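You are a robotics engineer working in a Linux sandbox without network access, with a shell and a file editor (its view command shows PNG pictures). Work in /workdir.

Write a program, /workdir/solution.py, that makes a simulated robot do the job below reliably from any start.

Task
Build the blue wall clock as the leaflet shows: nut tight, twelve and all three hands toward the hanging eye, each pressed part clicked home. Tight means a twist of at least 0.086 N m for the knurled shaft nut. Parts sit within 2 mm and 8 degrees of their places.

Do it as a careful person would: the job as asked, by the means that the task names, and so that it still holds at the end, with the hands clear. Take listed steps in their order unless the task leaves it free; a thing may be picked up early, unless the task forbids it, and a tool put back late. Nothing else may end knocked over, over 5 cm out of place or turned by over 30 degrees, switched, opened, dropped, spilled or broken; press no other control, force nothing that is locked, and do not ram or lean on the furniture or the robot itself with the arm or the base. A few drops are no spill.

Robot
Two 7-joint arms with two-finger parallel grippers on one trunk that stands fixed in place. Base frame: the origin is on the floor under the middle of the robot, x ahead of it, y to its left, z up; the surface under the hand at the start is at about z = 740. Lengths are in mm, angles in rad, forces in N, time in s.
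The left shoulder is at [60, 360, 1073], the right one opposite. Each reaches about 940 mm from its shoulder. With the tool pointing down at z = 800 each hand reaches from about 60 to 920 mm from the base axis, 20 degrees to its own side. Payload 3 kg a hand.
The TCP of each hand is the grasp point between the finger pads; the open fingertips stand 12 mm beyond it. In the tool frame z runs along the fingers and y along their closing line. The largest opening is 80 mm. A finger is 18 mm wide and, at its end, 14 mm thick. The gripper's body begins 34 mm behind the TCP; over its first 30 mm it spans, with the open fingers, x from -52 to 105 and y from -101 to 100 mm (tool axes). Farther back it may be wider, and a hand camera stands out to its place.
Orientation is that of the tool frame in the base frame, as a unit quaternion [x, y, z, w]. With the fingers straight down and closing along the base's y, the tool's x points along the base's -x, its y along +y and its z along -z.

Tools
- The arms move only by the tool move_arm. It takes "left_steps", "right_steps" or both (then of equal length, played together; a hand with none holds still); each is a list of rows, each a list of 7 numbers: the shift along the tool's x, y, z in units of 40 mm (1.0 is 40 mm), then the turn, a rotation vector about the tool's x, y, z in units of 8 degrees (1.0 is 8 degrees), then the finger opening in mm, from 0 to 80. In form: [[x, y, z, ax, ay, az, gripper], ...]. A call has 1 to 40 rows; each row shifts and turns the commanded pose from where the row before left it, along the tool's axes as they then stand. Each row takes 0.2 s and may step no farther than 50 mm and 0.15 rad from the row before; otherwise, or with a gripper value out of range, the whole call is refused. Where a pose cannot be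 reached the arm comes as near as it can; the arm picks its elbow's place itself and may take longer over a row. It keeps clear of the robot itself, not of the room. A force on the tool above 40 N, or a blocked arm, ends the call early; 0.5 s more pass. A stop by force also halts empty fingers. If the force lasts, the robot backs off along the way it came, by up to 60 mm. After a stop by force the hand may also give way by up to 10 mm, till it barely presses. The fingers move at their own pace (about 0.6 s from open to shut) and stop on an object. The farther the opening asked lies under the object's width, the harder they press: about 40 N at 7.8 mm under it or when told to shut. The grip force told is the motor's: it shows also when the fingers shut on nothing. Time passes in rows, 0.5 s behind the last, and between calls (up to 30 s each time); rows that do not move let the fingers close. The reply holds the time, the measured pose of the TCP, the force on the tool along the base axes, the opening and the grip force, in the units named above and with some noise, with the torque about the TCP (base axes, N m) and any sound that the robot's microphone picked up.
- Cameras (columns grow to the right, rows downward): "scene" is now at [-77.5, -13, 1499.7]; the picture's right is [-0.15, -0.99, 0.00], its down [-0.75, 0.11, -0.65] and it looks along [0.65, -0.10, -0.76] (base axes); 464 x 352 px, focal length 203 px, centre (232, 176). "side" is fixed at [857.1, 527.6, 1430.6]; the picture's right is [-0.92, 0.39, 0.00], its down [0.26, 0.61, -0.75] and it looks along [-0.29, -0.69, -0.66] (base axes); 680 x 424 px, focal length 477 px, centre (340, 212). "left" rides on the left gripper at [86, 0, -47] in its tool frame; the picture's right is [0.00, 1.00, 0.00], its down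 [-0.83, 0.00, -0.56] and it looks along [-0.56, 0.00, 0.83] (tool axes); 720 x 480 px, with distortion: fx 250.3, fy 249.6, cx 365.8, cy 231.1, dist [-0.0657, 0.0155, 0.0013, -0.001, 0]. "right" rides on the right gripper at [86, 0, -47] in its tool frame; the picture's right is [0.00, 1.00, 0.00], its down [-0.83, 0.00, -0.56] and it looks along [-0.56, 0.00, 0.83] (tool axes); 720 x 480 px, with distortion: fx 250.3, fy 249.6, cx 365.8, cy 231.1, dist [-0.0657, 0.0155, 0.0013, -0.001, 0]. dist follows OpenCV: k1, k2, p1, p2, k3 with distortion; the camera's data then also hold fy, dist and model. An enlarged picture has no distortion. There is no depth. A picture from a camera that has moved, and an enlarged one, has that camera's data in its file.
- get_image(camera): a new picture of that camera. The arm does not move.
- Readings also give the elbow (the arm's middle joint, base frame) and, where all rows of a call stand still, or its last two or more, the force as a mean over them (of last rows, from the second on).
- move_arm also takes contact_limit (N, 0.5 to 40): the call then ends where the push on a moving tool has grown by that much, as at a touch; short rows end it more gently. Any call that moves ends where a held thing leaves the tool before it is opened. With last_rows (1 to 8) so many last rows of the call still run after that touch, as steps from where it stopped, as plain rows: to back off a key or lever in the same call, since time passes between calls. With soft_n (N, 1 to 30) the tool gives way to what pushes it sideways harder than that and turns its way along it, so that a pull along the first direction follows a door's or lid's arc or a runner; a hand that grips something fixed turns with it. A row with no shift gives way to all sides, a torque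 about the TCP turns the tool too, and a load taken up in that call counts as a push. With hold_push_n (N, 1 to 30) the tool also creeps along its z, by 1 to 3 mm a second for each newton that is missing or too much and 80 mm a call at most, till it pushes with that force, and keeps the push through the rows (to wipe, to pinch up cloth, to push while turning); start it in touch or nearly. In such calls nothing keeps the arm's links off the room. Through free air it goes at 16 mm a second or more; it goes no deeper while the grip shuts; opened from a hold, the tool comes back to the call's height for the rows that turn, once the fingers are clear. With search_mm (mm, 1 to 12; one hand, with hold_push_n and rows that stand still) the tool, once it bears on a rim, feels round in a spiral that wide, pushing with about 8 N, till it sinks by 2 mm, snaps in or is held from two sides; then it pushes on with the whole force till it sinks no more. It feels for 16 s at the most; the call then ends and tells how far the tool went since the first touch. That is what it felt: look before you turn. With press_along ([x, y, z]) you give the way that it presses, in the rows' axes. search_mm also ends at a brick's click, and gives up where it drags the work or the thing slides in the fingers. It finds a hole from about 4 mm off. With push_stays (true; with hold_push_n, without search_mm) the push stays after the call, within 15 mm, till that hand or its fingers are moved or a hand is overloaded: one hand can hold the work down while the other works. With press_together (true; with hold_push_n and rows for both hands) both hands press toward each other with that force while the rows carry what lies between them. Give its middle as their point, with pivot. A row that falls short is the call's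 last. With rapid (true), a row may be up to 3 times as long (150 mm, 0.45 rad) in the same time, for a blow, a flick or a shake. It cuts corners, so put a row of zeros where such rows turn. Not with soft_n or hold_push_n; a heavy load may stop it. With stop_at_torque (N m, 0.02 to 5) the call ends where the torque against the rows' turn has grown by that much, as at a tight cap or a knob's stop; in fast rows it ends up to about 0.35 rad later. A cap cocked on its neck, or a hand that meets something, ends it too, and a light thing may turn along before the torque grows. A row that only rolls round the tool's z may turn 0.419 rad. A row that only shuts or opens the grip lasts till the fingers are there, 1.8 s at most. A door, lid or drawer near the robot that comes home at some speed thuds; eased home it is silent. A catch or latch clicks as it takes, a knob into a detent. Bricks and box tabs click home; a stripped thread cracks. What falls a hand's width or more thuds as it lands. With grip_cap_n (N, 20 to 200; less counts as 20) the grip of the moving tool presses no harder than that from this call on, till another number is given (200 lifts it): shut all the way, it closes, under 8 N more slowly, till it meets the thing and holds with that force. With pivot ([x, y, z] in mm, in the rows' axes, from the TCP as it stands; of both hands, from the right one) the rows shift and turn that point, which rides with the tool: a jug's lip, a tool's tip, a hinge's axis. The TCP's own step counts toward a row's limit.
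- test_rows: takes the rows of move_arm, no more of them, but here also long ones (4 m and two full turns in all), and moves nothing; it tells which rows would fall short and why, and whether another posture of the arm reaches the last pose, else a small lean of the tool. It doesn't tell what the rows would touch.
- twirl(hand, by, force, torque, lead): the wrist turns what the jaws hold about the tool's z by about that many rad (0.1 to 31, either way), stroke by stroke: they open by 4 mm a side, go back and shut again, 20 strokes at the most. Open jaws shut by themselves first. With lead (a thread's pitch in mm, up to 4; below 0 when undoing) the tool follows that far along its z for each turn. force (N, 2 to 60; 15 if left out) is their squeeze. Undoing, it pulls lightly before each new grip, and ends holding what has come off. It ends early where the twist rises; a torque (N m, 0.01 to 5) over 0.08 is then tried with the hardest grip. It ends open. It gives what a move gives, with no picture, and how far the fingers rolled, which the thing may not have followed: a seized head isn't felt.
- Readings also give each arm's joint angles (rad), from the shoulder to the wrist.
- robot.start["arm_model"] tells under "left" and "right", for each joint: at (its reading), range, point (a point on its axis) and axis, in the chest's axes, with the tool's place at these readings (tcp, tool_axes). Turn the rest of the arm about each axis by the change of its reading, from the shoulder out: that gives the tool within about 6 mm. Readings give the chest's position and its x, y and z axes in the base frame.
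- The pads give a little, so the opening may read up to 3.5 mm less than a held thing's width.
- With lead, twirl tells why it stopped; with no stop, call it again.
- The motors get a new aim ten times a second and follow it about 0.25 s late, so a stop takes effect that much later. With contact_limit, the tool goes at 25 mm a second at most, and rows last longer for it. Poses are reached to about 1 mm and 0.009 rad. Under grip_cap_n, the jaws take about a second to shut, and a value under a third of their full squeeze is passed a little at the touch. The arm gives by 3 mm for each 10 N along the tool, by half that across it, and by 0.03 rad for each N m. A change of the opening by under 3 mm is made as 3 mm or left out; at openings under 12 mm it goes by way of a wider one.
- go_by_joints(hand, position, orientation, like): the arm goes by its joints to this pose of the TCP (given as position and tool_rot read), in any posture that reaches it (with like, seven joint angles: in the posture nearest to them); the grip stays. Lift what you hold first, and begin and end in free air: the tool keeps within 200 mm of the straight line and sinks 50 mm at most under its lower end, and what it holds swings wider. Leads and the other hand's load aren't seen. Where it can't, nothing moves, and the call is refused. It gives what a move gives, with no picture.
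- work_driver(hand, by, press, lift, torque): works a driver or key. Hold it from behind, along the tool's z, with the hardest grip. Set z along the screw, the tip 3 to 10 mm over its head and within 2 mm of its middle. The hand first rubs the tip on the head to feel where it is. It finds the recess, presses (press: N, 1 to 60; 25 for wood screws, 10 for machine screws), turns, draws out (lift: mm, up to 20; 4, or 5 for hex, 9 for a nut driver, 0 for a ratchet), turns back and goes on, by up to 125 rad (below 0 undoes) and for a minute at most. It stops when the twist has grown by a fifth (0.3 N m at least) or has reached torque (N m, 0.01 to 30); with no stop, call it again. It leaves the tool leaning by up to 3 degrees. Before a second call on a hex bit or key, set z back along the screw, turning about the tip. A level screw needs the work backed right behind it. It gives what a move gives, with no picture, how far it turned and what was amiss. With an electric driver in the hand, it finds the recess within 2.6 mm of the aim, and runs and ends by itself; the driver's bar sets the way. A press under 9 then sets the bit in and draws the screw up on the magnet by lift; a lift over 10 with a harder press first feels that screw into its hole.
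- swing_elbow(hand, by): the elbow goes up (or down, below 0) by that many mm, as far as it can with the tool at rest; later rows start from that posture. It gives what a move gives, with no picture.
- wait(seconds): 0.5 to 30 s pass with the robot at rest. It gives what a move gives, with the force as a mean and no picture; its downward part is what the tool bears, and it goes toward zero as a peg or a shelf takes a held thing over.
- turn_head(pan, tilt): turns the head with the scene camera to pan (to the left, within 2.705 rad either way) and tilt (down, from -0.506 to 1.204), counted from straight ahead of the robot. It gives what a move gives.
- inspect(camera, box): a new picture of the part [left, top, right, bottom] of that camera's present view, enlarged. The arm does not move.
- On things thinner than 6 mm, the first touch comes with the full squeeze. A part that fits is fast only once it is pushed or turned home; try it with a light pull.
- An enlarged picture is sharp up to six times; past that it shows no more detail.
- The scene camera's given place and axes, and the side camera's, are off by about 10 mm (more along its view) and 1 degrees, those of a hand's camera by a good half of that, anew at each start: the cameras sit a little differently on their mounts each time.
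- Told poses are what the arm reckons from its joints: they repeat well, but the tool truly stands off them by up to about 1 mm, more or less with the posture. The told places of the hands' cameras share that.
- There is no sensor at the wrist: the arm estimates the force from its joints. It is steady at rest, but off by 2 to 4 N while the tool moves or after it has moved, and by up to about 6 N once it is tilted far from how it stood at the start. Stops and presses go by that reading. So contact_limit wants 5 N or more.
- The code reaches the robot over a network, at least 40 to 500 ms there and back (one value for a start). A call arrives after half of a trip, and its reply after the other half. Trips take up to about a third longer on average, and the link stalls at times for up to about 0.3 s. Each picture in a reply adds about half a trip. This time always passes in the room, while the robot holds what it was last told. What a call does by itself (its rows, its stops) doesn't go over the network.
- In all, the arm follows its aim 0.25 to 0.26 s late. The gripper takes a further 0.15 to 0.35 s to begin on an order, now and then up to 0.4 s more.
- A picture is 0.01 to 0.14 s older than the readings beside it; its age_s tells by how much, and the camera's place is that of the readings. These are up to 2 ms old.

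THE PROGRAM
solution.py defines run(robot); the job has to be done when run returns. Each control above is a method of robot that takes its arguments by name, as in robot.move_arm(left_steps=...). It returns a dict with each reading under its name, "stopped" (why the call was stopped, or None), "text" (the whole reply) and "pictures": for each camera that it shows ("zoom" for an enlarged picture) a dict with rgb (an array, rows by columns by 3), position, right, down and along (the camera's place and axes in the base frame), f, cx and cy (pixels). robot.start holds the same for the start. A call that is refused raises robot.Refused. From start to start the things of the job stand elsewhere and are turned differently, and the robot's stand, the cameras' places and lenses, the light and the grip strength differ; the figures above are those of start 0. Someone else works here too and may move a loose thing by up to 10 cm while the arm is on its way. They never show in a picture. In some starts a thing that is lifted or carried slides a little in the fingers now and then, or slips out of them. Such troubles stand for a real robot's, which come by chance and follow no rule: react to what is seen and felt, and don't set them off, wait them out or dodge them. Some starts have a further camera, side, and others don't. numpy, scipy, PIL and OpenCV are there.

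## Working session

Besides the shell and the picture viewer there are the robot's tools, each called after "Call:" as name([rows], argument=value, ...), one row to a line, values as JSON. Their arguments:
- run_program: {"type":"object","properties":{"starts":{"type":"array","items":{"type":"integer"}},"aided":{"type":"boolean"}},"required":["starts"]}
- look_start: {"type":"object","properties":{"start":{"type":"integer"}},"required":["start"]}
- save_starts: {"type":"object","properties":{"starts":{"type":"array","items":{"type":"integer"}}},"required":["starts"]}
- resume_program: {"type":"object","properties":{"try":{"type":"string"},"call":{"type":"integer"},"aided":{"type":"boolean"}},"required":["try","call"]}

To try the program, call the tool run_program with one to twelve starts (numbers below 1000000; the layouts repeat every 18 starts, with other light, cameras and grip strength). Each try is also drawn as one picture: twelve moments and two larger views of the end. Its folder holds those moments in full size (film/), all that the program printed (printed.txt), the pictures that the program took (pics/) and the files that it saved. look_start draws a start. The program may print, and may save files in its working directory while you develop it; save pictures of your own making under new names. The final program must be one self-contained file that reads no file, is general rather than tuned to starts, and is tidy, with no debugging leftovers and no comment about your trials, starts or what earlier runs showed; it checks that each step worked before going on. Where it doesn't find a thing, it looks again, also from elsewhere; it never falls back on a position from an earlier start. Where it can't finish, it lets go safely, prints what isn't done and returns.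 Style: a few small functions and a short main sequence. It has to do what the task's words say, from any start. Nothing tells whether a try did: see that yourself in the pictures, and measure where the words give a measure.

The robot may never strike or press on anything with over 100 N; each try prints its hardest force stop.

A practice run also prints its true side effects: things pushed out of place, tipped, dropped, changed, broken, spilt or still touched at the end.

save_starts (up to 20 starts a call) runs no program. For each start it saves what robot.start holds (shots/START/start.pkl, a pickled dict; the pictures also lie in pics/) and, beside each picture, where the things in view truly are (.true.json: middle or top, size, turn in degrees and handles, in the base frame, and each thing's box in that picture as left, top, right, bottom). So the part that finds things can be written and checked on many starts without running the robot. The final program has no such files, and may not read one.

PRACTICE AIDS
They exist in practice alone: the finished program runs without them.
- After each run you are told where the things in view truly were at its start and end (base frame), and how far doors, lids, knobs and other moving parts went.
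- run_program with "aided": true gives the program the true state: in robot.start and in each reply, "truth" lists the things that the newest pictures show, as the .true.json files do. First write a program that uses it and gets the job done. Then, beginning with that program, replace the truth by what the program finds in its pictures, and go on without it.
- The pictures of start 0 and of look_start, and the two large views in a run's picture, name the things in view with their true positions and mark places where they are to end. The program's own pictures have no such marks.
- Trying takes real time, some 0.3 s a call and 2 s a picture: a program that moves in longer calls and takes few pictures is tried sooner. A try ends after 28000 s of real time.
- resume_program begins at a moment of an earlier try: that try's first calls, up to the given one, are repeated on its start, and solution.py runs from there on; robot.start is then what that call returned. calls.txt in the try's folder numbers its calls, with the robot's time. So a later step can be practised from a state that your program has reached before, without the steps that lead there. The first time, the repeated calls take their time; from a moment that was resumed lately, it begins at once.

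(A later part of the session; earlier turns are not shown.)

View /workdir/runs/034_start822/film.png

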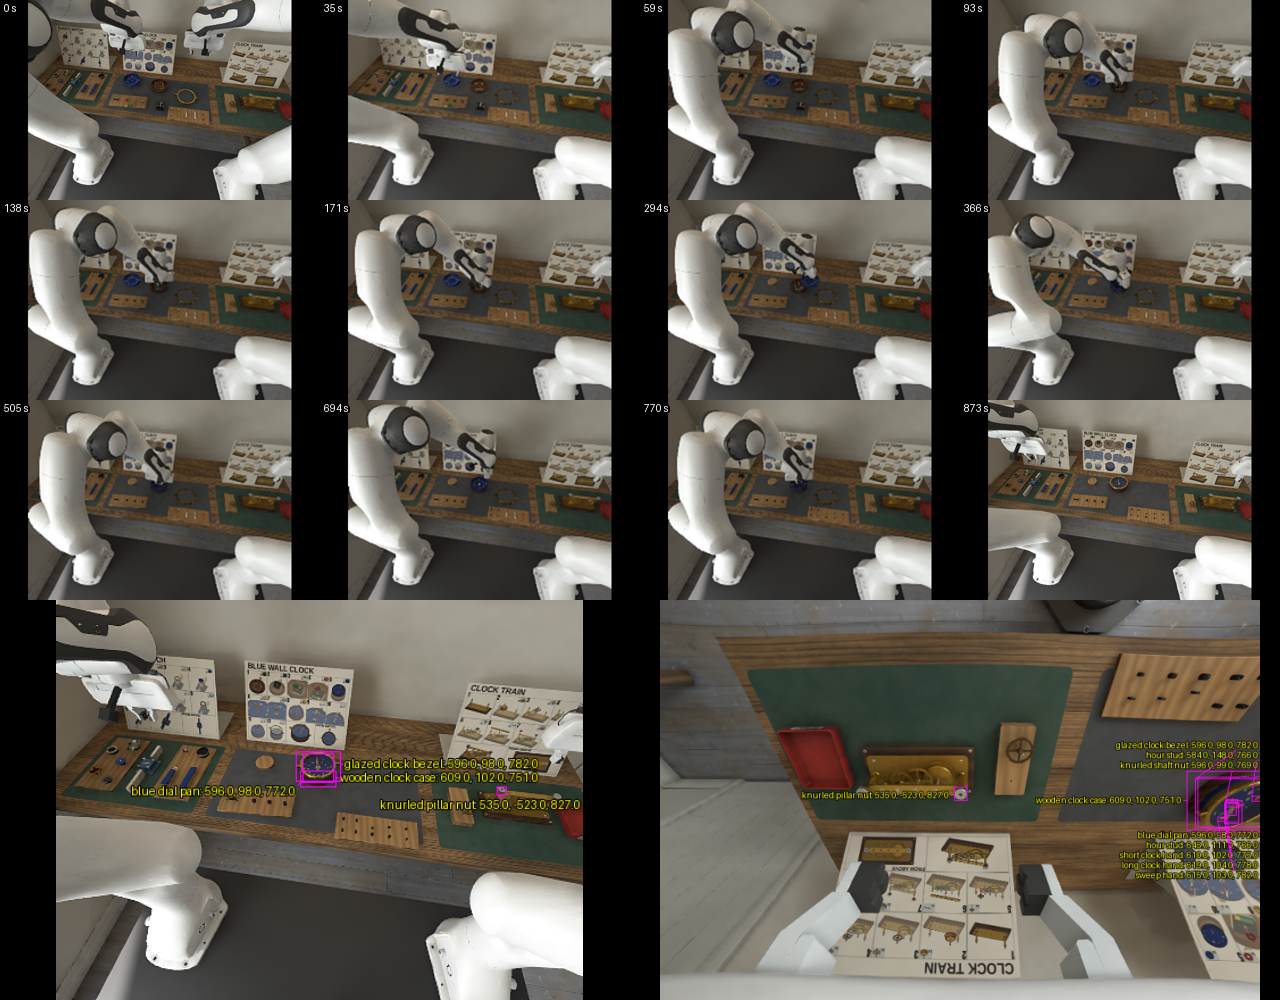

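```bash
cd /workdir && cmp solution.py solution_034.py && echo same && python3 -m py_compile solution.py && echo compiles && wc -l solution.py && grep -nE "open\(|pickle|np\.load|imread|imwrite|truth|\.save\(" solution.py; ls runs | tail -14; for d in runs/034_*; do echo "== $d"; tail -n 4 $d/printed.txt; done
```

```text
same
compiles
1598 solution.py
033_start810
033_start811
034_start812
034_start813
034_start814
034_start815
034_start816
034_start817
034_start818
034_start819
034_start820
034_start821
034_start822
034_start823
== runs/034_start812
The clock is built.
== runs/034_start813
The clock is built.
== runs/034_start814
The clock is built.
== runs/034_start815
The clock is built.
== runs/034_start816
The clock is built.
== runs/034_start817
The clock is built.
== runs/034_start818
The clock is built.
== runs/034_start819
The clock is built.
== runs/034_start820
The clock is built.
== runs/034_start821
The clock is built.
== runs/034_start822
dial: it has left the fingers
dial: it has left the fingers
The clock is built.
== runs/034_start823
The clock is built.
```

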